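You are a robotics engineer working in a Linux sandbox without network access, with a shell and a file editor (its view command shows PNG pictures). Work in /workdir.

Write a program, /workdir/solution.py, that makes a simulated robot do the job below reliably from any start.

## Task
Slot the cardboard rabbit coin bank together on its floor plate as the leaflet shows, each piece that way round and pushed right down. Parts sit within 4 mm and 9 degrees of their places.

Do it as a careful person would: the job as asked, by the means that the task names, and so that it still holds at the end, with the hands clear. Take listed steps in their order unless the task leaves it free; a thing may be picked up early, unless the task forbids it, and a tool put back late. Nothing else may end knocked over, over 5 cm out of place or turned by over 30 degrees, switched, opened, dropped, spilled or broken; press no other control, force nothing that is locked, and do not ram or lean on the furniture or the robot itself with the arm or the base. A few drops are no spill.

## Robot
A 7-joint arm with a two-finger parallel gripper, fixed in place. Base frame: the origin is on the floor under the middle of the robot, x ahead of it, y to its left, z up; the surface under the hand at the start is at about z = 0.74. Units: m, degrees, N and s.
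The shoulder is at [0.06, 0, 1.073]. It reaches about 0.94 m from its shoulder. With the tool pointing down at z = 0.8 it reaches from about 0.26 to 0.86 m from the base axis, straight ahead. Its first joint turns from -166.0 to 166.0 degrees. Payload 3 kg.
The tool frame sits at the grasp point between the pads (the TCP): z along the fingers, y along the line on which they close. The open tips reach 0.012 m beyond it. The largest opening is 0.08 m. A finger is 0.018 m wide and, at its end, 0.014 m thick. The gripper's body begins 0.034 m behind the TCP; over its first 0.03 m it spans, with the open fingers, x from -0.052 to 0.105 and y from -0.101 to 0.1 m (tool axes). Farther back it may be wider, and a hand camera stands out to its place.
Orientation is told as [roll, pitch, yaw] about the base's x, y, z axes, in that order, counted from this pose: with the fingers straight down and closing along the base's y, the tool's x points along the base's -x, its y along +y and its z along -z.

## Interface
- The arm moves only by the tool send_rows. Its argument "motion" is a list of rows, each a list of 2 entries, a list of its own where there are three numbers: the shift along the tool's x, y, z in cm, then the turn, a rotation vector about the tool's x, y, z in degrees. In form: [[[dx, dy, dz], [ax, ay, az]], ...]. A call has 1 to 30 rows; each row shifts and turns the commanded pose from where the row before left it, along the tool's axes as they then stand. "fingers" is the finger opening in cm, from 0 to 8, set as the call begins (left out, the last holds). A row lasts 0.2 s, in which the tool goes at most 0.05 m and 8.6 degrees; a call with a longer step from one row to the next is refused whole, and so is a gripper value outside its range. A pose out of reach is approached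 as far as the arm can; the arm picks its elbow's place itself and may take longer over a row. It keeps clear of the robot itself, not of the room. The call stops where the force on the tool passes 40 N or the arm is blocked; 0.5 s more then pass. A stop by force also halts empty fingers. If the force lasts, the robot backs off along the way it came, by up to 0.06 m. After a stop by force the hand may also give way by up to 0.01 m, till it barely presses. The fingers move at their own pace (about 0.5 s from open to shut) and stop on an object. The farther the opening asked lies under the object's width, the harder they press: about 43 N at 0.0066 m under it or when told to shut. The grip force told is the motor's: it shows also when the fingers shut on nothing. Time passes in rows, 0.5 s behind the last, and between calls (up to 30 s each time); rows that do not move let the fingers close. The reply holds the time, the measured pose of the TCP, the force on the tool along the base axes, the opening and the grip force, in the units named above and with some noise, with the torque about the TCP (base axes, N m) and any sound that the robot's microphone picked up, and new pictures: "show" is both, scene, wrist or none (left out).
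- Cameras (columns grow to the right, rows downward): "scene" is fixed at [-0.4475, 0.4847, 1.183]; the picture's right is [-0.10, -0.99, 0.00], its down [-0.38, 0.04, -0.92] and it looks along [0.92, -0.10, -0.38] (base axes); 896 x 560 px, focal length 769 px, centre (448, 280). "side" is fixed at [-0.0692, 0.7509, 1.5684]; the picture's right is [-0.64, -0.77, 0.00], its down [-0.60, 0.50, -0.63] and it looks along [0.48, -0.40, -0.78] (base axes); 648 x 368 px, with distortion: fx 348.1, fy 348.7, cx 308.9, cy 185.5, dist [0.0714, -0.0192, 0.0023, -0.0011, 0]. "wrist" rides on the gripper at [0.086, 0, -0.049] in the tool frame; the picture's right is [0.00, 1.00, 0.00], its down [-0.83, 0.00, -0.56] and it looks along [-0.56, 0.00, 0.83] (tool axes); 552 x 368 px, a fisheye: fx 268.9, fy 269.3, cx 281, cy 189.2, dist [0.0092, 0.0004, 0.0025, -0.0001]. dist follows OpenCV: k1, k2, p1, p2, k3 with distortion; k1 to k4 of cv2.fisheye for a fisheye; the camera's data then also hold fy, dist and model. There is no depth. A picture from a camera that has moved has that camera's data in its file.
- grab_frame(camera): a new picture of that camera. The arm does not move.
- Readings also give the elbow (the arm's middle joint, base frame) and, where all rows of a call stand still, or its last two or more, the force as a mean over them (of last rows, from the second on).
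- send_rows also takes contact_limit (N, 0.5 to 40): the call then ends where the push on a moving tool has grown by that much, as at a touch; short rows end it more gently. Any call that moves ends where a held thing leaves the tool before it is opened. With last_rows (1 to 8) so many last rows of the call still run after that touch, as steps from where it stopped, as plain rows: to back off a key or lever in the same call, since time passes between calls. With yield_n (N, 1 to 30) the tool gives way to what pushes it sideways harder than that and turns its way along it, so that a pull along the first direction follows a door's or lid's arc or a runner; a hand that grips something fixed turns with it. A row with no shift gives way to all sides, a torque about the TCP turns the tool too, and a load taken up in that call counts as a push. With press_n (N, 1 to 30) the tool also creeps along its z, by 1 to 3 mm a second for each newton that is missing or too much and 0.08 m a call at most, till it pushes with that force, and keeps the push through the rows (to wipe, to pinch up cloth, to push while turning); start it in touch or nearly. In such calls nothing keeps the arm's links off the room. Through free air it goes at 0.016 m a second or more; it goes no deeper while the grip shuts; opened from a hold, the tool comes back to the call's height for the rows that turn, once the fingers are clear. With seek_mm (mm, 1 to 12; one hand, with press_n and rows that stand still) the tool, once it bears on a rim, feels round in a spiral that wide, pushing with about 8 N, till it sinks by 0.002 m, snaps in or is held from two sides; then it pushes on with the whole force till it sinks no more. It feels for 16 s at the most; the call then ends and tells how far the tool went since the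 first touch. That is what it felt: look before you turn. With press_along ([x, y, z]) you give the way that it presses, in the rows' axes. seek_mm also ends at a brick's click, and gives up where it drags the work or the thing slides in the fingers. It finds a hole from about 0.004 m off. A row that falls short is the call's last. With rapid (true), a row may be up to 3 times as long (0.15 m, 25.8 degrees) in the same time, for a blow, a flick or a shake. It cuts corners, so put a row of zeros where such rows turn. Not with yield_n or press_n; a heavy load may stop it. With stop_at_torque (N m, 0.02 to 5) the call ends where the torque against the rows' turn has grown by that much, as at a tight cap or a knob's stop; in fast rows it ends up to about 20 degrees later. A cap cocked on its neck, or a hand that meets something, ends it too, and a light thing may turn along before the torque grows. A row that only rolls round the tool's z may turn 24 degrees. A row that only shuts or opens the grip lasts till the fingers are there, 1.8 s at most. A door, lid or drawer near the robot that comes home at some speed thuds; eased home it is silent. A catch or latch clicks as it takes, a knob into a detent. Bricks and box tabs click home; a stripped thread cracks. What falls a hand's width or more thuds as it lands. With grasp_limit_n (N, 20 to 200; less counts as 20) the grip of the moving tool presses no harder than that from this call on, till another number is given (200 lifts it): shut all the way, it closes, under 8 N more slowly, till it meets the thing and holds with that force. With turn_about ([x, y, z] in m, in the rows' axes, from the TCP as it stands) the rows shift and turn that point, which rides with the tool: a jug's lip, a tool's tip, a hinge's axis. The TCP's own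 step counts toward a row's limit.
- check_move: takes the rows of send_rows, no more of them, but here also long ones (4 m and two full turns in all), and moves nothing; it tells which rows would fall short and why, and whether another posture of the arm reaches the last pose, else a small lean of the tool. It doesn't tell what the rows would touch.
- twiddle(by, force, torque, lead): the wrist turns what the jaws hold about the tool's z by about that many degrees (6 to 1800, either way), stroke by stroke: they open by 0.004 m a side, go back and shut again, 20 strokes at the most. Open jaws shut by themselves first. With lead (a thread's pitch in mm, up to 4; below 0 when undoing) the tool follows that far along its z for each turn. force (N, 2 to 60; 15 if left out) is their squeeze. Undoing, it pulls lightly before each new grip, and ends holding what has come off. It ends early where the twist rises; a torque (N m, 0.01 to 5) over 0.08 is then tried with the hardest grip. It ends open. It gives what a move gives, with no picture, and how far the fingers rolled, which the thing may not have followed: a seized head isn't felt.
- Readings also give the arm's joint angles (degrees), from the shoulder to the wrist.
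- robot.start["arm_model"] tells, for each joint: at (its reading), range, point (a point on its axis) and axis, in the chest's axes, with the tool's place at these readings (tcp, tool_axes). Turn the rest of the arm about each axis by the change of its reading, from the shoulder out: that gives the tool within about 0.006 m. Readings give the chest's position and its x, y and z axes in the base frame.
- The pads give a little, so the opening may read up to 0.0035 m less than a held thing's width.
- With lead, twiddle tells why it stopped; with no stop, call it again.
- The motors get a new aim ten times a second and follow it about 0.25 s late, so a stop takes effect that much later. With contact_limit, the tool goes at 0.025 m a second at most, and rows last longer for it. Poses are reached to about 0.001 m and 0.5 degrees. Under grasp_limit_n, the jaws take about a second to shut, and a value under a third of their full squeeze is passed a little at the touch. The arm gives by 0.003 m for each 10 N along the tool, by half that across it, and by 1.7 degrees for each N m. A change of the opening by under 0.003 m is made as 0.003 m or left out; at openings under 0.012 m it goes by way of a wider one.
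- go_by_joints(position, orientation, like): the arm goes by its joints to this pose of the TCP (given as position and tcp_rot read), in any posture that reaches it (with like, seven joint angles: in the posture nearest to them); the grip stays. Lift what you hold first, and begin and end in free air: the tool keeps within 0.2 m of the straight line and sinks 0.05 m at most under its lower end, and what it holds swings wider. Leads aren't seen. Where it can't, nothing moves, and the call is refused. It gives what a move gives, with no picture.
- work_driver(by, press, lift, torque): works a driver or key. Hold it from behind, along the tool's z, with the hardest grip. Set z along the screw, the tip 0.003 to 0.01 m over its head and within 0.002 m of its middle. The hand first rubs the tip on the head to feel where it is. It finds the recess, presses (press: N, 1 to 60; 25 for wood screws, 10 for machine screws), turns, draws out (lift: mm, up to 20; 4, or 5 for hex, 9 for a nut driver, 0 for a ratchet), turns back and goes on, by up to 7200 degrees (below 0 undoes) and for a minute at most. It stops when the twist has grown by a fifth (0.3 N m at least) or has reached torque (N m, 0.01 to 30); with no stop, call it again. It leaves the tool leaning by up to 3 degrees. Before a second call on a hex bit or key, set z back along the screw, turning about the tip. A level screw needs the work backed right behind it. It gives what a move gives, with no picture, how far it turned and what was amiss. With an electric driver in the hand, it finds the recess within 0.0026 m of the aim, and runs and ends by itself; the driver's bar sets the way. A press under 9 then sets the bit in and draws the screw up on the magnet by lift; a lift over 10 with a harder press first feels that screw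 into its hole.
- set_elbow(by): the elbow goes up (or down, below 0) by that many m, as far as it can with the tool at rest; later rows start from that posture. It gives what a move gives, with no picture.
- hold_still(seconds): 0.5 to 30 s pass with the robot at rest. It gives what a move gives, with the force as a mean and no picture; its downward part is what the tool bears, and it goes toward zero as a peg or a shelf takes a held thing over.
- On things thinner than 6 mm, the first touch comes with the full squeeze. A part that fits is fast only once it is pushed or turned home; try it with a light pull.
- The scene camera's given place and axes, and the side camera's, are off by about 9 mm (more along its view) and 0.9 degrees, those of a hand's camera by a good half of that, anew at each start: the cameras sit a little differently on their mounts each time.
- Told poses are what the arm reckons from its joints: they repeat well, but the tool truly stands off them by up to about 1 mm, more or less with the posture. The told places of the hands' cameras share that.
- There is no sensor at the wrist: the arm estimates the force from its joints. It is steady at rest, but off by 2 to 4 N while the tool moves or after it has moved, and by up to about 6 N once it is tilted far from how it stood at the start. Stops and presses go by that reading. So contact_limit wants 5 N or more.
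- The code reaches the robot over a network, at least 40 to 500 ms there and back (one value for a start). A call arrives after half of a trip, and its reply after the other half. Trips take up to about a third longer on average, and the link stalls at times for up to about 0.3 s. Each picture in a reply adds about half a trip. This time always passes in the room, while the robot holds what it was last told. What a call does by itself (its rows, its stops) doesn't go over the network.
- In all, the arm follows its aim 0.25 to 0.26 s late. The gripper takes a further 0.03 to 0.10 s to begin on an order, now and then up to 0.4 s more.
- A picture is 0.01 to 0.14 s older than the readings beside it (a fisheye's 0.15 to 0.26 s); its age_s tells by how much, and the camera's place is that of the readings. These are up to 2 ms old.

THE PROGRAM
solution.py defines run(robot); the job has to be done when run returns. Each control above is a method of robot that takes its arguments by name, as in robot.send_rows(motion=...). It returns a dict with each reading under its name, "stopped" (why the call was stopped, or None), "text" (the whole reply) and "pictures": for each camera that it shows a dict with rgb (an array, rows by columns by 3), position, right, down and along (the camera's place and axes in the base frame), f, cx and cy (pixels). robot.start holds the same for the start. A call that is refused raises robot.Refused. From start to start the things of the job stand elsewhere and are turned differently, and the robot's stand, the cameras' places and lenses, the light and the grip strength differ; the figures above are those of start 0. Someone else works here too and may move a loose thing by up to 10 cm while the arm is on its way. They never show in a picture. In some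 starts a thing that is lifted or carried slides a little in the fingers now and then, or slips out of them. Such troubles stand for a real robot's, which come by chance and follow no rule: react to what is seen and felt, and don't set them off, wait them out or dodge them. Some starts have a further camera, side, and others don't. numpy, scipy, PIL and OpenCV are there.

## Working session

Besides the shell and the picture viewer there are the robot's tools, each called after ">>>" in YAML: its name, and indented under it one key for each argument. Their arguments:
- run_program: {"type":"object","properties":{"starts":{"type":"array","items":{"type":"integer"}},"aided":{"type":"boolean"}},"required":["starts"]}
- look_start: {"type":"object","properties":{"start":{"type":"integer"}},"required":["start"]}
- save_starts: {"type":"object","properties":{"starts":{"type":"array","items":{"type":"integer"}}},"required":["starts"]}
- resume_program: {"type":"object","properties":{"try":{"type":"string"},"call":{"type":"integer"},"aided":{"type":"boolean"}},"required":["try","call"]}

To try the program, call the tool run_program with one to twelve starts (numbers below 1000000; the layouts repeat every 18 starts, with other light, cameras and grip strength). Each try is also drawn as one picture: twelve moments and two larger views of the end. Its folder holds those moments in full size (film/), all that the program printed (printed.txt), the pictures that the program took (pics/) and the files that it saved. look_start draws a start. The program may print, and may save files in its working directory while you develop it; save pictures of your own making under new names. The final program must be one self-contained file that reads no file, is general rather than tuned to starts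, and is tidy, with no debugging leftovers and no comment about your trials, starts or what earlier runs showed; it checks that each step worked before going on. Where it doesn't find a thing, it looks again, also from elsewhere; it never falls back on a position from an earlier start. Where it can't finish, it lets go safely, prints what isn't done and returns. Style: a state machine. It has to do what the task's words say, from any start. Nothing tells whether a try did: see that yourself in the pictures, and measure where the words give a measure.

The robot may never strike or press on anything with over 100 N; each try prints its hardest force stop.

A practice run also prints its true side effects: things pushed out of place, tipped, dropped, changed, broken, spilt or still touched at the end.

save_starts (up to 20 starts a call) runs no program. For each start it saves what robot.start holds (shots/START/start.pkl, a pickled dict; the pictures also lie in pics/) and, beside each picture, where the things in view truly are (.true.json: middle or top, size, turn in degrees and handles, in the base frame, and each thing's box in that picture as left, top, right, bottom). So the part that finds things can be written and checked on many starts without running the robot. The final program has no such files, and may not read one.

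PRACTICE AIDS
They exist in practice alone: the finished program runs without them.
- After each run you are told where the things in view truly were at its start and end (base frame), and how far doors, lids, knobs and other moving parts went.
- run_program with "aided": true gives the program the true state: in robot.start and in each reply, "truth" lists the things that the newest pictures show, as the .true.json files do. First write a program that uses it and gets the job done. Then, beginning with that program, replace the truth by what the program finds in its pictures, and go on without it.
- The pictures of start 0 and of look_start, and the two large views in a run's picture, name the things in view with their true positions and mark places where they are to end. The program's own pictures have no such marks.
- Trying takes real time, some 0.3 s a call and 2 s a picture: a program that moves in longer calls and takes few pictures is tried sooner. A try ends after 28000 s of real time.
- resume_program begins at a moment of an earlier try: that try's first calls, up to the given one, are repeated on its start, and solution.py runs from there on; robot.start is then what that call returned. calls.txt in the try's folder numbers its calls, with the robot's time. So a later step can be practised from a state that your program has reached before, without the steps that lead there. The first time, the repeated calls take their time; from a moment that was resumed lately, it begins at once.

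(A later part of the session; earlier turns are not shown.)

```bash
cd /workdir && ls src && wc -l src/*.py && cat lg2.sh && ls runs | tail -12
```

```text
a_head.py
b_parts.py
c_view.py
d_arm.py
e_fit.py
f_find.py
f_grips.py
g_job.py
x_dev.py
x_drop.py
x_exp1.py
x_exp2.py
x_exp3.py
x_exp4.py
x_exp5.py
x_exp6.py
x_push.py
x_slide.py
    72 src/a_head.py
   215 src/b_parts.py
   212 src/c_view.py
   132 src/d_arm.py
   159 src/e_fit.py
   179 src/f_find.py
   210 src/f_grips.py
   648 src/g_job.py
    50 src/x_dev.py
    29 src/x_drop.py
    98 src/x_exp1.py
    57 src/x_exp2.py
    37 src/x_exp3.py
    35 src/x_exp4.py
    17 src/x_exp5.py
    28 src/x_exp6.py
    11 src/x_push.py
    37 src/x_slide.py
  2226 total
grep -v "^   pic" runs/$1/log.txt | sed -n "/== carry $2/,\$p" | grep "!!\|found\|examine \[\|grip span\|lower\|down \[\|STOP\|verify \[\|== push\|drag \[\|touch \[\|measured\|grasp_limit\|== choose" | grep -v "force on the tool changed by" | sed '/== choose/q' | awk '/found/{n++; if(n>1)next} !/found/{n=0} /lower/{printf " L%.0f",$NF; l=1; next} /grasp_limit/{sub(/.* w /,"w "); sub(/ j .*/,""); printf " %s",$0; l=1; next} /examine \[/{printf " ex %s",$NF; l=1; next} /down \[/{printf " down"; l=1; next} /!!/{printf " %s",substr($0,1,22); l=1; next} /grip span/{printf "%s",$0; l=1; next} {if(l)print ""; printf "%s",$0; l=1}' | sed 's/ j \[[^]]*\]//; s/; the commanded.*//; s/\([0-9]\)\.[0-9]\?\([] ]\)/\1\2/g; s/  */ /g; s/grip span/G/; s/share //; s/found//' | cut -c1-210 | head -${3:-40}; echo
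032_start413
032_start418
033_start400
033_start418
034_start418
035_start418
036_start400
036_start401
036_start402
036_start403
036_start404
036_start405
```

```bash
cd /workdir && cat src/a_head.py src/b_parts.py src/c_view.py src/d_arm.py
```

```text
"""Slots the cardboard rabbit coin bank together on its floor plate.

Lengths are in mm and angles in degrees. Poses are 4x4 matrices. The board
frame has its origin on the gridded board under the middle of the floor plate,
x along the board (the rabbit looks toward -x), y away from the robot, z up.
A piece's own frame has its outline in the x-z plane.
"""
from collections import namedtuple
from contextlib import suppress
from copy import copy
from dataclasses import dataclass
from functools import cache
from itertools import islice, product, takewhile

import cv2
import numpy as np
from scipy import ndimage
from scipy.spatial import ConvexHull, KDTree
from scipy.spatial.transform import Rotation

inv = np.linalg.inv
norm = np.linalg.norm


# ---------------------------------------------------------------- poses

def shift(x=0.0, y=0.0, z=0.0):
    pose = np.eye(4)
    pose[:3, 3] = x, y, z
    return pose


def turn(x=0.0, y=0.0, z=0.0):
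    pose = np.eye(4)
    pose[:3, :3] = Rotation.from_rotvec([x, y, z], degrees=True).as_matrix()
    return pose


def twist(six):
    """The pose of a shift and a rotation vector."""
    return shift(*six[:3]) @ turn(*six[3:6])


def untwist(pose):
    return np.r_[pose[:3, 3], Rotation.from_matrix(pose[:3, :3]).as_rotvec(degrees=True)]


def apply(pose, points):
    return np.asarray(points, float) @ pose[:3, :3].T + pose[:3, 3]


def gap(a, b):
    """How far two poses lie apart: a length and an angle."""
    six = untwist(inv(a) @ b)
    return norm(six[:3]), norm(six[3:])


def unit(vectors):
    return vectors / np.maximum(norm(vectors, axis=-1, keepdims=True), 1e-9)


def solve(misfit, start, spread, scale=np.inf, rounds=5):
    """Robust least squares. Each unknown is drawn toward 0 as far as its `spread` is small."""
    x = np.array(start, float)
    for _ in range(rounds):
        off = misfit(x)
        slope = np.stack([(misfit(x + step) - off) / 1e-3 for step in 1e-3 * np.eye(len(x))], 1)
        weighted = slope.T / (1 + (off / scale) ** 2)
        pull = 1 / np.square(spread, dtype=float) * np.ones(len(x))
        x -= np.linalg.solve(weighted @ slope + np.diag(pull), weighted @ off + pull * x)
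    return x


# ---------------------------------------------------------------- the kit

CARD = 4.0
PLATE_HALF = (88, 65)
PLATE_TOP = 8.0
HOLDER_FLOOR = 2.0
RASTER, RASTER_REACH = 0.5, 130
FLAT = turn(x=-90)


Grip = namedtuple("Grip", "pose span")


def by_faces(x, z, lean=0, heading=0):
    """A grip across the card. The heading tells on which side the hand's camera is."""
    return Grip(shift(x, 0, z) @ turn(y=lean) @ turn(z=heading) @ turn(x=180), CARD)


class Slab:
    """A flat body with an outline."""

    def __init__(self, corners, thickness=CARD):
        self.corners, self.half = np.array(corners, float), thickness / 2
        self.raster = np.zeros((int(2 * RASTER_REACH / RASTER),) * 2, np.uint8)
        cv2.fillPoly(self.raster, [np.int32(16 * (self.corners + RASTER_REACH) / RASTER)], 1, shift=4)
        points, tangents = [], []
        for a, b in zip(self.corners, np.roll(self.corners, -1, 0)):
            count = round(norm(b - a) / 2)
            points += [a + (b - a) * (k + 0.5) / count for k in range(count)]
            tangents += [unit(b - a)] * count
        self.rim = np.insert(points, 1, 0, axis=1)
        self.along = np.insert(tangents, 1, 0, axis=1)
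        self.outward = np.cross((0, 1, 0), self.along)
        steps = np.arange(-RASTER_REACH, RASTER_REACH, 6.0)
        grid = np.array(list(product(steps, [0], steps)))
        self.inside = grid[self.covers(grid)]
        self.ring = (self.rim + 4 * self.outward)[::2]
        self.ring = self.ring[~self.covers(self.ring)]
        self.centre = np.insert(np.argwhere(self.raster).mean(0)[::-1] * RASTER - RASTER_REACH, 1, 0)
        self.skin = np.vstack([points + (0, side * self.half, 0) for points in (self.rim, self.inside) for side in (-1, 1)])

    def covers(self, points):
        """Whether points of the slab's plane lie within its outline."""
        cells = np.clip(np.rint((points[..., ::2] + RASTER_REACH) / RASTER), 0, len(self.raster) - 1).astype(int)
        return self.raster[cells[..., 1], cells[..., 0]] > 0


def block(length, width, height, place):
    """A box that stands on a place, as a slab and its pose."""
    corners = np.array([(-1, -1), (1, -1), (1, 1), (-1, 1)]) * (length / 2, width / 2)
    return Slab(corners, height), place @ shift(z=height / 2) @ FLAT


def cloud(bodies):
    """Points on the skins of bodies, each given as (slab, pose)."""
    return np.vstack([apply(pose, slab.skin) for slab, pose in bodies])


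def overlap(slab, pose, bodies):
    """The share of a slab that lies inside other bodies. The holders have slots for upright ones."""
    inside = np.zeros(len(slab.inside), bool)
    for other, where in bodies:
        if isinstance(other, Kind) or abs(pose[2, 1]) > 0.1:
            points = apply(inv(where) @ pose, slab.inside)
            inside |= other.covers(points) & (abs(points[:, 1]) < other.half + 1)
    return inside.mean()


class Kind(Slab):
    """A shape of the kit, which comes in a holder so high. `entry` is the height over its seat
    from which it may touch others on its way down. `way` leads to there, as shifts and turns
    from the seat along the board's axes. Lower than `slotted` over the seat it is surely in its slot.
    `drop` is how far short of the seat the hand has to stop."""

    def __init__(self, outline, mirrored=False, holder=16, grips=(), entry=0.0, way=None, slotted=7.5, drop=0.0):
        corners = np.array([pair.split(",") for pair in outline.split()], float)
        super().__init__(np.vstack([corners, corners[::-1] * (-1, 1)]) if mirrored else corners)
        self.mirrored, self.holder, self.grips = mirrored, holder, grips
        self.entry, self.slotted, self.drop = entry, slotted, drop
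        self.way = way or [(0, 0, entry + 30, 0, 0, 0)]


PLATE = Kind("64,-65 73,-63.2 81,-58 86.2,-50 88,-41 88,41 86.2,50 81,58 73,63.2 64,65", True)
FLANK = Kind(
    """-47,0 -20,0 -20,-5 -17.5,-7.5 17.5,-7.5 20,-5 20,0 45,0 48.3,0.5 51,2 56.5,7.5 60.5,14 63,21 64,29
    62.9,37 60.3,44 56.3,50.3 52.6,54 52,55.5 52,59 51,62.5 48.8,65 45.5,66 42,66 40.2,63 40.2,33 35.8,33
    35.8,63 34,66 10,66 10,70.5 8,73 -8,73 -10,70.5 -10,66 -34,66 -35.8,63 -35.8,33 -40.2,33 -40.2,63
    -42,66 -45,66 -48.5,65 -51,62.5 -52,59 -52,5 -51.3,2.5 -49.5,0.7""",
    grips=[by_faces(0, 48), by_faces(6, 47, 20), by_faces(20, 54, 40)], entry=7.5, slotted=5.5)
CHEST = Kind(
    """23,0 24.8,3 24.8,33 29.2,33 29.2,3 31,0 59,0 62,1.5 63,4 63,24 62,26.5 59,28 56,28 54.2,25 54.2,14
    49.8,14 49.8,25 48,28 46,28 46,60 44.5,63 41,64 39.2,61 39.2,51 34.8,51 34.8,61 33,64 31,64 31,68 27,72
    14,72 14,106 12.5,109 10,110 4,110 2.2,107 2.2,95""",
    True, grips=[by_faces(0, 85)], entry=66, slotted=14)
RUMP = Kind(
    """23,0 24.8,3 24.8,33 29.2,33 29.2,3 31,0 39,0 42,1.5 43,4 43,52 42,63 39.3,71.5 35.3,79 29.5,85.7
    22.5,90.7 14.5,94 4,96 2.2,93 2.2,85.3""",
    True, grips=[by_faces(0, 81), by_faces(0, 81, -20), by_faces(-8, 80, -40)], entry=66, slotted=14)
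BACK = Kind(
    "10.2,-24.8 10.2,-29 34,-29 35.5,-27.5 35.5,27.5 34,29 10.2,29 10.2,24.8",
    True, holder=10, grips=[Grip(inv(FLAT) @ shift(-22, 0, z) @ turn(y=180), 58) for z in (10, 10.8)],
    way=[(0, 0, 58, 0, 20, 0), (0, 0, 22, 0, 20, 0), (0, -1.5, 20, 0, 0, 0), (0, -1.5, 16, -7, 0, 0),
         (0, -1.5, 6, -7, 0, 0), (0, 0.8, 6, -7, 0, 0), (0, 0.8, 3, 0, 0, 0)], slotted=2.2)
TAIL = Kind(
    """-2.2,0 2.2,0 2.2,-19.8 4,-23 7.1,-22.9 8.4,-23.6 9.2,-26.1 11.1,-28.5 13.9,-29.7 16.1,-29.7 18.7,-28.5
    21.1,-30.3 24.9,-31.5 27.7,-30.8 29.7,-28.8 30.6,-26.1 33.9,-26.3 36.9,-25.1 38.9,-22.5 39.4,-19.8
    38.7,-16.8 41.1,-15.1 42.7,-11.3 41.4,-7.1 38.7,-4.9 39.4,-2.3 38.9,0.9 36.9,3.5 33.9,4.7 30.6,4.4
    29.6,7.2 27.4,9.2 24.9,9.7 22.1,9.1 19.4,7.5 15.2,7.5 14.6,9.2 13.6,11.2 11.7,12 -8.1,12 -10.1,11.2
    -11,9.2 -11,-11.5 -10.1,-13.6 -8.1,-14.5 -4,-14.5 -2.2,-11.5""",
    grips=[by_faces(25.5, 7.5, 30, 180)], entry=34)
FOOT = Kind(
    """-2.2,0 2.2,0 2.2,-11 4,-14 10.2,-14 12.5,-6.7 13.9,-0.2 13.7,3.8 12.2,7.3 9.5,10.5 6.2,12.5 2,13.8
    -2,13.8 -7,12.3 -13.5,10 -41,0.1 -44,-1.9 -45.8,-4.7 -45.7,-7.7 -43.8,-10.5 -40.5,-12.5 -36,-13.6
    -31,-14 -4,-14 -2.2,-11""",
    holder=10, grips=[by_faces(-18.5, 13, -25)], entry=28)
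PAW = Kind(
    """-2.2,0 2.2,0 2.2,-19 4,-22 7,-21.9 9.3,-20.9 10.6,-19.2 11,-17.2 11,10.3 10.3,12.8 8.8,14.3 6.5,15
    -20,15.6 -21.8,12.6 -21.8,2.8 -26.2,2.8 -26.2,12.6 -28,15.7 -30.5,15.8 -34.5,14.8 -37.7,12.6 -40,9
    -41,4.8 -40.8,0.8 -39.5,-2.7 -37,-5.7 -9.5,-21.3 -7,-21.9 -4,-22 -2.2,-19""",
    holder=10, grips=[by_faces(-29, 4), by_faces(-30, 10)], entry=35)
CARROT = Kind(
    """-39.2,0 -34.8,0 -34.8,-2.7 -33,-5.7 21.1,-10.5 24.6,-10 27.1,-8.5 28.9,-6.5 32.9,-6.5 34.8,-3.5 34.8,0
    39.2,0 39.2,-4 41,-7 43.6,-8.2 48.1,-9.6 53.6,-10.5 56.3,-10.2 57.7,-8.8 57.3,-7 55.1,-5 52.6,-3.5
    52.3,-2.5 53.1,-1.6 57.1,-0.2 58.7,1.8 57.1,3.9 53.1,5.3 52.3,6.3 52.8,7.3 55.4,8.8 57.5,11 57.9,12.7
    56.6,14 53.6,14.5 48.1,13.5 41.1,11.2 35.1,9.2 31.6,9.1 30.1,10 28.6,13.3 26.6,15.5 24.4,16.8 21.1,17.2
    4.6,14.8 -57.9,5.8 -60.4,4.3 -61.4,1.5 -60.4,-1.3 -57.9,-2.8 -46.9,-3.9 -46,-4.5 -45.9,-5.6 -41,-5.7
    -39.2,-2.7""",
    holder=10, grips=[by_faces(22, 19, 22, 180), by_faces(22, 19, 22)], entry=20, slotted=11, drop=6.5)
MUZZLE = Kind(
    """-2.2,0 2.2,0 2.2,-21.6 4,-24.6 12,-24.6 12,-20.1 13.4,-19.8 14.2,-19.1 18.7,-3.9 20.7,3.1 21.9,11.6
    21.5,16.6 20.5,22.1 18.7,25.6 15.9,29.3 12.4,32.1 9.2,34.1 4.9,36.4 -0.1,37.8 -5.1,38.1 -10,37.1
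    -11.8,34.1 -11.8,16.8 -16.2,16.8 -16.2,32.4 -17.9,35.1 -24.1,33.3 -34.1,29.3 -35.9,28.4 -37.8,25.8
    -37.8,9.9 -42.2,9.9 -42.2,22.6 -43.8,25.4 -48.1,24 -52.6,21.8 -55.9,18.8 -58.3,15.1 -59.5,11.1 -59.8,7.1
    -59.3,3.6 -57.9,-0.1 -55.6,-3.4 -52.1,-6.1 -48.1,-8 -31.1,-13.9 -19.6,-18.8 -15.1,-19.1 -13.8,-19.4
    -12.9,-21.4 -12.9,-35.9 -12.4,-37.6 -11.3,-38.7 -9.6,-39 -4,-39 -2.2,-35.9""",
    holder=20, grips=[by_faces(-15, 15)], entry=54)
FACE = Kind(
    """2.2,0 2.2,-26.4 4,-29.4 8.2,-29.3 16.2,-28.3 23.2,-26.4 30.2,-23.9 35.2,-20.7 38.2,-16.7 39.6,-13.2
    39.9,-10.7 39.2,-7.2 37.7,-4.7 34.2,-1.7 32.2,-0.2 31.7,1.3 31.7,6.3 31.2,11.3 30.2,14.8 28.2,18.8
    25.9,22.8 25.9,32.3 25.2,34.8 23.7,36.7 21.7,37.6 20,37.8 18.2,34.8 18.2,25.7 13.8,25.7 13.8,34.8 12,37.8""",
    True, grips=[by_faces(-17, 17), by_faces(17, 17)], entry=50)
WHISKERS = Kind(
    "2.2,0 2.2,-18.2 4,-21.2 30.8,-21.2 23,-13.3 36,-8.4 23.2,-3.4 29.1,3.4 11,3.4 8.1,11.3",
    True, holder=10, grips=[Grip(shift(z=7) @ turn(z=-90) @ turn(x=180), 58)], entry=38)
EAR = Kind(
    """-2.2,0 2.2,0 2.2,-19 4,-22 7.1,-22 9,-21.4 10,-19.4 10,4.4 13.8,11.2 17.2,20.6 19.4,30.6 20.2,40.6
    19.9,49.4 18.8,56.2 17.2,61.2 14.9,65.6 12.1,68.1 9.1,69 5.9,68.1 2.5,65.6 -0.9,61.2 -3.8,55.6 -6.9,48.1
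    -9.4,38.8 -10.5,29.4 -10.6,21.9 -10,10.6 -10,-19.1 -9.1,-21.2 -7.1,-22 -4,-22 -2.2,-19""",
    grips=[by_faces(7, 56)], entry=34)


STOPS = [block(18, 146, 7, shift(x=x)) for x in (-48, 48)] + [block(192, 18, 7, shift(y=y)) for y in (-36, 36)]


def middle(kind, pose):
    rim = apply(pose, kind.rim)
    return (rim.min(0) + rim.max(0)) / 2


def holder(kind, pose):
    """The holder in which a piece stands along the board, or the two rails on which the back lies, as bodies."""
    place = shift(*middle(kind, pose)[:2])
    if kind is BACK:
        return [block(8, 40, kind.holder, place @ shift(x)) for x in (-22, 22)]
    return [block(np.ptp(apply(pose, kind.rim)[:, 0]) + 11, 16, kind.holder, place)]


def twins(kind, pose):
    """The poses that a symmetric piece's outline cannot tell apart."""
    flips = [np.eye(4), turn(z=180), turn(x=180), turn(y=180)]
    return [pose @ flip for flip in flips[:4 if kind is BACK else 2 if kind.mirrored else 1]]


def nearest_twin(kind, pose, reference):
    return min(twins(kind, pose), key=lambda twin: gap(twin, reference)[1])


@dataclass(eq=False)
class Piece:
    """`seat` is where it belongs, `pose` where it was last seen; it slots into the pieces named in `into`."""
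    name: str
    kind: Kind
    seat: np.ndarray
    into: tuple = ()
    pose: np.ndarray = None
    seated: bool = False


def leaflet():
    """The floor plate and the pieces in the order of the leaflet's steps."""
    def at(x, y, z, yaw=0):
        return shift(x, y, PLATE_TOP + z) @ turn(z=yaw)

    flanks = ("far flank", "near flank")
    return [
        Piece("floor plate", PLATE, at(0, 0, -CARD / 2) @ FLAT, pose=at(0, 0, -CARD / 2) @ FLAT, seated=True),
        Piece("far flank", FLANK, at(0, 27, 0), ("floor plate",)),
        Piece("near flank", FLANK, at(0, -27, 0), ("floor plate",)),
        Piece("chest", CHEST, at(-38, 0, 0, -90), flanks),
        Piece("rump", RUMP, at(38, 0, 0, -90), flanks),
        Piece("back", BACK, at(0, 0, 68, 180) @ FLAT, flanks),
        Piece("tail", TAIL, at(38, 0, 85.3), ("rump",)),
        Piece("far foot", FOOT, at(-38, 52, 14), ("chest",)),
        Piece("near foot", FOOT, at(-38, -52, 14), ("chest",)),
        Piece("far paw", PAW, at(-38, 37, 51), ("chest",)),
        Piece("near paw", PAW, at(-38, -37, 51), ("chest",)),
        Piece("carrot", CARROT, at(-62, 0, 53.8, 90), ("far paw", "near paw")),
        Piece("muzzle", MUZZLE, at(-38, 0, 95), ("chest",)),
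        Piece("face", FACE, at(-52, 0, 111.8, -90), ("muzzle",)),
        Piece("whiskers", WHISKERS, at(-78, 0, 104.9, -90), ("muzzle",)),
        Piece("far ear", EAR, at(-52, 16, 137.5), ("face",)),
        Piece("near ear", EAR, at(-52, -16, 137.5), ("face",)),
    ]


# ---------------------------------------------------------------- pictures

def sample(image, pixels):
    """Values of an image at any array of pixel positions; 0 outside it."""
    flat = pixels.reshape(-1, 2).astype(np.float32)
    padded = np.resize(flat, (len(flat) // 1024 + 1, 1024, 2))
    values = cv2.remap(image, padded, None, cv2.INTER_LINEAR)
    return values.reshape((-1,) + image.shape[2:])[:len(flat)].reshape(pixels.shape[:-1] + image.shape[2:])


def warmth(rgb):
    """High on card, print and wood, low on the green board and the blue table."""
    return np.log((rgb[..., 0] + 6) / (rgb[..., 2] + 6))


class View:
    """A picture. `told` is its camera in the base frame as the robot tells it,
    `pose` the camera in the board frame as far as that is known."""

    def __init__(self, picture, tool, opening, cast=None, told=None):
        self.focal = np.array([picture["f"], picture.get("fy", picture["f"])])
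        self.centre = np.array([picture["cx"], picture["cy"]])
        self.fisheye = picture["dist"] if picture.get("model") == "fisheye" else None
        self.told = shift(*1000 * np.array(picture["position"]))
        axes = np.array([picture["right"], picture["down"], picture["along"]]).T
        self.told[:3, :3] = Rotation.from_matrix(axes).as_matrix()
        self.told = self.told if told is None else told
< truncated lines 316-327 >
..., (0, 0), 0.6)
        self.grey = np.log(self.rgb).mean(2)
        red, green, blue = cv2.split(np.log(cv2.GaussianBlur(rgb, (0, 0), 1.2)))
        self.green = ((green - red > 0.13) & (green - blue > -0.09)).astype(np.float32)
        self.board_warmth = np.median(warmth(self.rgb)[self.green > 0]) + 0.1 if self.green.any() else 0.0

    def finger_colour(self, rgb):
        """The hue that the light and the camera give to the grey fingers."""
        colours = cv2.GaussianBlur(rgb, (0, 0), 1.2)[cv2.erode(self.fingers, np.ones((15, 15))) > 0]
        colours = colours[colours.sum(1) >= np.median(colours.sum(1))]
        return np.median(colours / colours[:, 1:2], axis=0)

    def filled(self):
        """From 0 where the picture shows the board or the table to 1 where it shows something warm or white."""
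        pallor = np.log((self.rgb[..., 0] + 6) / (self.rgb[..., 1:].max(2) + 6))
        board = np.median(pallor[self.green > 0]) if self.green.any() else -0.3
        return np.clip(np.maximum((warmth(self.rgb) - self.board_warmth) / 0.25, 1.9 - 3 * pallor / board), 0, 1)

    def behind_fingers(self, pixels):
        return sample(self.fingers, pixels) > 0

    def project(self, points, pose=None):
        local = apply(inv(self.pose if pose is None else pose), points)
        xy, depth = local[..., :2], local[..., 2:]
        if self.fisheye is None:
            return self.centre + self.focal * xy / np.maximum(depth, 1)
        angle = np.arctan2(norm(xy, axis=-1, keepdims=True), depth)
        bent = angle * np.polyval(np.r_[self.fisheye[::-1], 1], angle ** 2)
        return self.centre + self.focal * unit(xy) * bent

    def shows(self, pixels, margin=6):
        inside = ((pixels > margin) & (pixels < self.size - 1 - margin)).all(-1)
        if self.fisheye is None:
            return inside
        return inside & (norm(pixels - self.centre, axis=-1) < 1.03 * self.focal[0])

    def against_board(self, points):
        """Whether points have the board behind them, or the table next to its ends and far edge."""
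        eye = self.pose[:3, 3]
        ground = eye[:2] + (points[..., :2] - eye[:2]) * eye[2] / np.maximum(eye[2] - points[..., 2:], 1)
        return ((ground > (BOARD_X[0] - 40, BOARD_Y[0])) & (ground < (BOARD_X[1] + 40, BOARD_Y[1] + 90))).all(-1)

    def cover(self, bodies):
        """Where the picture shows these bodies, with a small margin."""
        mask = np.zeros_like(self.green)
        for slab, pose in bodies:
            for y in np.linspace(-slab.half, slab.half, int(slab.half) + 1):
                pixels = self.project(apply(pose, slab.rim + (0, y, 0)))
                if self.shows(pixels).any():
                    cv2.fillPoly(mask, [np.int32(pixels.round())], 1)
        return cv2.dilate(mask, np.ones((5, 5)))

    def flatten(self, image, xs, ys, z=0.0):
        """An image laid onto a level plane of the board frame, and where it was in view."""
        pixels = self.project(np.stack(np.broadcast_arrays(xs[None], ys[:, None], z), -1))
        return sample(image, pixels), self.shows(pixels)


# ---------------------------------------------------------------- the board

GRID = 20
BOARD_X, BOARD_Y = (-410, 410), (-205, 115)


def grid_samples():
    xs = np.arange(BOARD_X[0] + 10, BOARD_X[1], GRID)
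    ys = np.arange(BOARD_Y[0] + 10, BOARD_Y[1], GRID)
    rows = [(x, y + d, 0, 0, 1, 0) for x in xs for y in ys[:-1] for d in (6, 14)]
    rows += [(x + d, y, 0, 1, 0, 0) for x in xs[:-1] for y in ys for d in (6, 14)]
    return np.hsplit(np.array(rows, float), 2)


GRID_POINTS, GRID_ALONG = grid_samples()


def peak(profiles, offsets):
    """Place and height of each profile's highest peak; no height at a profile's end."""
    top = profiles.argmax(1)
    inner = np.clip(top, 1, len(offsets) - 2)
    low, mid, high = (profiles[np.arange(len(top)), inner + k] for k in (-1, 0, 1))
    part = 0.5 * (low - high) / np.minimum(low - 2 * mid + high, -1e-6)
    return offsets[inner] + np.clip(part, -1, 1) * (offsets[1] - offsets[0]), mid * (top == inner)


def find_grid_lines(view, reach):
    """Grid points on bare board, the pixels where their lines are seen, and the lines' normals."""
    pixels = view.project(GRID_POINTS)
    along = view.project(GRID_POINTS + GRID_ALONG) - pixels
    normal = unit(along[:, ::-1] * (-1, 1))
    across = abs(((view.project(GRID_POINTS + GRID_ALONG[:, [1, 0, 2]]) - pixels) * normal).sum(1))
    keep = view.shows(pixels) & (across * GRID > 8) & (norm(along, axis=1) * GRID > 6)
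    keep &= sample(cv2.erode(view.green, np.ones((7, 7))), pixels) > 0.9
    pixels, along, normal = pixels[keep], along[keep], normal[keep]
    offsets = np.arange(-reach - 2.5, reach + 2.51, 0.5)
    across = pixels[:, None] + normal[:, None] * offsets[:, None]
    profiles = np.mean([sample(view.grey, across + k * along[:, None]) for k in range(-3, 4)], 0)
    ridge = profiles[:, 5:-5] - (profiles[:, :-10] + profiles[:, 10:]) / 2
    offset, height = peak(ridge, offsets[5:-5])
    seen = height > 0.03
    return GRID_POINTS[keep][seen], (pixels + normal * offset[:, None])[seen], normal[seen], keep.sum()


def fit_grid(view, reaches=(6, 4, 2, 2)):
    """Sets view.pose by the board's grid; tells whether the grid bears that out."""
    start = view.pose
    for reach in reaches:
        points, pixels, normals, tried = find_grid_lines(view, reach)
        if len(points) < 40:
            return False

        def misfit(six):
            return ((view.project(points, start @ twist(six)) - pixels) * normals).sum(1)

        six = solve(misfit, untwist(inv(start) @ view.pose), (20, 20, 20, 3, 3, 3), reach / 5)
        view.pose = start @ twist(six)
    good = (abs(misfit(six)) < 0.5).sum()
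    view.note = (int(good), int(tried), round(float(np.median(abs(misfit(six)))), 2))  #DBG
    return good >= max(40, 0.6 * tried)


def grid_frame(view):
    """Some frame that lies on the board's grid, from the grid's two waves in the flattened picture."""
    steps = np.arange(-512, 512, 2.0)
    xs, ys = view.pose[0, 3] + steps, view.pose[1, 3] + steps
    ridge = view.grey - cv2.GaussianBlur(view.grey, (0, 0), 2.5)
    bare, shown = view.flatten(cv2.erode(view.green, np.ones((9, 9))), xs, ys)
    weight = bare * shown / (1 + (steps[None] ** 2 + steps[:, None] ** 2) / 250 ** 2) ** 2
    if weight.sum() < 300:
        return None
    lines = view.flatten(ridge, xs, ys)[0] * weight
    power = np.fft.fftshift(abs(np.fft.fft2(lines, (2048, 2048)))).astype(np.float32)
    angle, rate = np.meshgrid(np.radians(np.arange(0, 90, 0.25)), np.linspace(0.9, 1.1, 41) / GRID)
    waves = [rate[..., None] * np.stack([np.cos(angle + a), np.sin(angle + a)], -1) for a in (0, np.pi / 2)]
    best = np.prod([sample(power, 1024 + 4096 * wave) for wave in waves], 0).argmax()
    places = np.stack(np.meshgrid(xs, ys), -1)
    origin = (places * weight[..., None]).sum((0, 1)) / weight.sum()
    for wave in (wave.reshape(-1, 2)[best] for wave in waves):
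        phase = np.angle((lines * np.exp(2j * np.pi * (places - origin) @ wave)).sum())
        origin = origin + phase / (2 * np.pi) * wave / (wave @ wave)
    return shift(*origin) @ turn(z=np.degrees(angle.flat[best])) @ shift(y=-GRID_POINTS[-1, 1] % GRID - GRID)


def find_board(view):
    """Sets view.pose from a level guess of any place and heading; tells whether one pose alone fits."""
    frame = grid_frame(view)
    if frame is None:
        return False
    view.pose = inv(frame) @ view.pose
    if not fit_grid(view, (5, 4, 3, 2, 2)):
        return False
    x, y = np.meshgrid(np.arange(-500, 500, 5) + 2.5, np.arange(-295, 205, 5) + 2.5)
    plate = PLATE.covers(np.stack([x, 0 * x, y], -1) * 1.03)
    board = (abs(x) < BOARD_X[1]) & (y > BOARD_Y[0]) & (y < BOARD_Y[1])
    evidence = [(0, view.green, np.where(board, 1, -4)), (0, 1 - view.green, -0.3 * board),
                (PLATE_TOP, view.green, -9 * plate), (PLATE_TOP, 1 - view.green, 1.3 * plate)]
    xs, ys = np.arange(-1000, 1000, 5) + 2.5, np.arange(-795, 705, 5) + 2.5
    cells = np.arange(-25, 26) * GRID
    on_line = shift(y=GRID_POINTS[-1, 1])
    found, options = view.pose, []
    for quarter in range(4):
        view.pose = on_line @ turn(z=90 * quarter) @ inv(on_line) @ found
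        if (view.told @ inv(view.pose))[:2, 1] @ view.told[:2, 3] < 0:
            continue
        score = sum(cv2.matchTemplate(np.multiply(*view.flatten(image, xs, ys, z)), np.float32(weights), cv2.TM_CCORR)
                    for z, image, weights in evidence)[::4, ::4]
        for index in np.argsort(-score, axis=None)[:2]:
            row, column = np.unravel_index(index, score.shape)
            options.append((score[row, column], shift(-cells[column], -cells[row]) @ view.pose))
    options.sort(key=lambda option: -option[0])
    view.pose = options[0][1]
    view.margin = options[0][0] - options[1][0]  #DBG
    return fit_grid(view, (3, 2, 2)) and options[0][0] - options[1][0] > 120


# ---------------------------------------------------------------- the arm

FINGERS_DOWN = turn(y=180)
STILL = [[0, 0, 0], [0, 0, 0]]


HAND = [((-21, 21), (-102, 102), (-72, -34)), ((-31, 31), (-104, 104), (-112, -72)), ((-54, -20), (-25, 25), (-92, -46)),
        ((70, 112), (-18, 18), (-96, -49)), ((20, 80), (-10, 10), (-112, -72)), ((-48, 48), (-48, 48), (-260, -105))]
FINGER = [((-9, 9), (0, 14), (-8, 12)), ((-10, 10), (5, 20), (-16, -8)), ((-11, 11), (8, 27), (-34, -16))]


def finger_boxes(opening):
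    """Boxes round the fingers, along the tool's axes."""
    finger = np.array(FINGER) + np.array([[0], [opening / 2], [0]])
    return np.vstack([finger, np.sort(finger * [[1], [-1], [1]])])


def hand_boxes(opening):
    return np.vstack([HAND, finger_boxes(opening)])


def box_corners(boxes):
    return np.array([list(product(*box)) for box in boxes])


def clearance(tool, opening, points):
    """How far the hand stays from the points; below 0 where one lies inside it."""
    boxes = hand_boxes(opening)
    local = apply(inv(tool), points[norm(points - tool[:3, 3], axis=1) < 270])
    out = abs(local[:, None] - boxes.mean(2)) - np.ptp(boxes, axis=2) / 2
    return np.min(norm(np.maximum(out, 0), axis=2) + np.minimum(out.max(2), 0), initial=50)


class Arm:
    """Moves the tool to poses in the base frame."""

    def __init__(self, robot):
        self.robot = robot
        self.reading = robot.start
        self.aim = self.pose
        model = robot.start["arm_model"]
        chest = shift(*1000 * np.array(robot.start["chest position"]))
        chest[:3, :3] = np.transpose(robot.start["chest axes"])
        self.rest = np.array(model["at"])
        self.limits = np.array(model["range"])
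        self.points = apply(chest, 1000 * np.array(model["point"]))
        self.axes = unit(np.array(model["axis"]) @ chest[:3, :3].T)
        self.rest_pose = self.pose

    @property
    def pose(self):
        pose = shift(*1000 * np.array(self.reading["position"]))
        pose[:3, :3] = Rotation.from_euler("xyz", self.reading["tcp_rot"], degrees=True).as_matrix()
        return pose @ FINGERS_DOWN

    @property
    def opening(self):
        return 1000 * self.reading["gripper_width"]

    def forward(self, joints):
        pose = np.eye(4)
        for point, axis, angle in zip(self.points, self.axes, joints - self.rest):
            pose = pose @ shift(*point) @ turn(*angle * axis) @ shift(*-point)
        return pose @ self.rest_pose

    def split(self, pose):
        """A pose's yaw, on the branch that the last joint can reach, and the tilt that is left."""
        x, y, z, w = Rotation.from_matrix((pose @ FINGERS_DOWN)[:3, :3]).as_quat()
        middle = self.bearing(pose) - self.limits[6].mean()
        yaw = (2 * np.degrees(np.arctan2(z, w)) - middle + 180) % 360 - 180 + middle
        return yaw, untwist(turn(z=-yaw) @ pose @ FINGERS_DOWN)[3:]

    def bearing(self, pose):
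        x, y, _ = pose[:3, 3] - self.points[1]
        return np.degrees(np.arctan2(y, x))

    def posture(self, pose):
        """Joint angles for a pose with the elbow up, and how far they stay from limits and full stretch."""
        bearing = self.bearing(pose)
        easy = np.array([bearing, 20, 0, 100, 0, 60, bearing - self.split(pose)[0]])

        def misfit(change):
            return untwist(inv(pose) @ self.forward(easy + change)) * (1, 1, 1, 5, 5, 5)

        change = np.zeros(7)
        for spread in (0.1, 0.3, 1, 3):
            change = solve(misfit, change, spread * np.array([3, 3, 1, 3, 3, 3, 3]), rounds=3)
        joints = easy + change
        room = min((joints - self.limits[:, 0]).min(), (self.limits[:, 1] - joints).min(), joints[3] - 42)
        return joints, room if norm(misfit(change)) < 2 else -90

    def row_to(self, pose):
        """The row that leads the aim to a pose, rounded as the robot takes it."""
        six = untwist(inv(self.aim) @ pose)
        step, swing = (six[:3] / 10).round(2), six[3:].round(2)
        self.aim = self.aim @ shift(*10 * step) @ turn(*swing)
        return [step.tolist(), swing.tolist()]

    def rows_to(self, goal, step):
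        origin = self.aim
        (yaw0, tilt0), (yaw1, tilt1) = self.split(origin), self.split(goal)
        way = goal[:3, 3] - origin[:3, 3]
        swing = np.hypot(yaw1 - yaw0, norm(tilt1 - tilt0))
        count = int(np.ceil(max(norm(way) / step, swing / 7.5) - 0.02))
        return [self.row_to(shift(*origin[:3, 3] + part * way) @ turn(z=yaw0 + part * (yaw1 - yaw0))
                            @ turn(*tilt0 + part * (tilt1 - tilt0)) @ FINGERS_DOWN)
                for part in np.arange(1, count + 1) / max(count, 1)]

    def move(self, *legs, show="none", **options):
        """Goes straight from pose to pose, each leg given as (pose, mm a row); tells why it ended early, if it did."""
        rows = [row for goal, step in legs for row in self.rows_to(goal, step)]
        if show != "none":
            rows += [STILL] * 3
        calls = [rows[first:first + 30] for first in range(0, len(rows), 30)] or [[STILL]]
        for call in calls:
            self.reading = self.robot.send_rows(motion=call, show=show if call is calls[-1] else "none", **options)
            why = self.reading["stopped"] or ("out of reach" in self.reading["text"] and "out of reach")
            if why:
                self.aim = self.pose
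                return why
        if show != "none":
            self.aim = self.pose
        return None

    def unwind(self):
        """Brings the elbow back up where it has wandered; needs free air round the hand."""
        joints = self.posture(self.aim)[0]
        orientation = Rotation.from_matrix((self.aim @ FINGERS_DOWN)[:3, :3]).as_euler("xyz", degrees=True)
        with suppress(self.robot.Refused):
            self.reading = self.robot.go_by_joints(position=(self.aim[:3, 3] / 1000).tolist(),
                                                   orientation=orientation.tolist(), like=joints.tolist())
```

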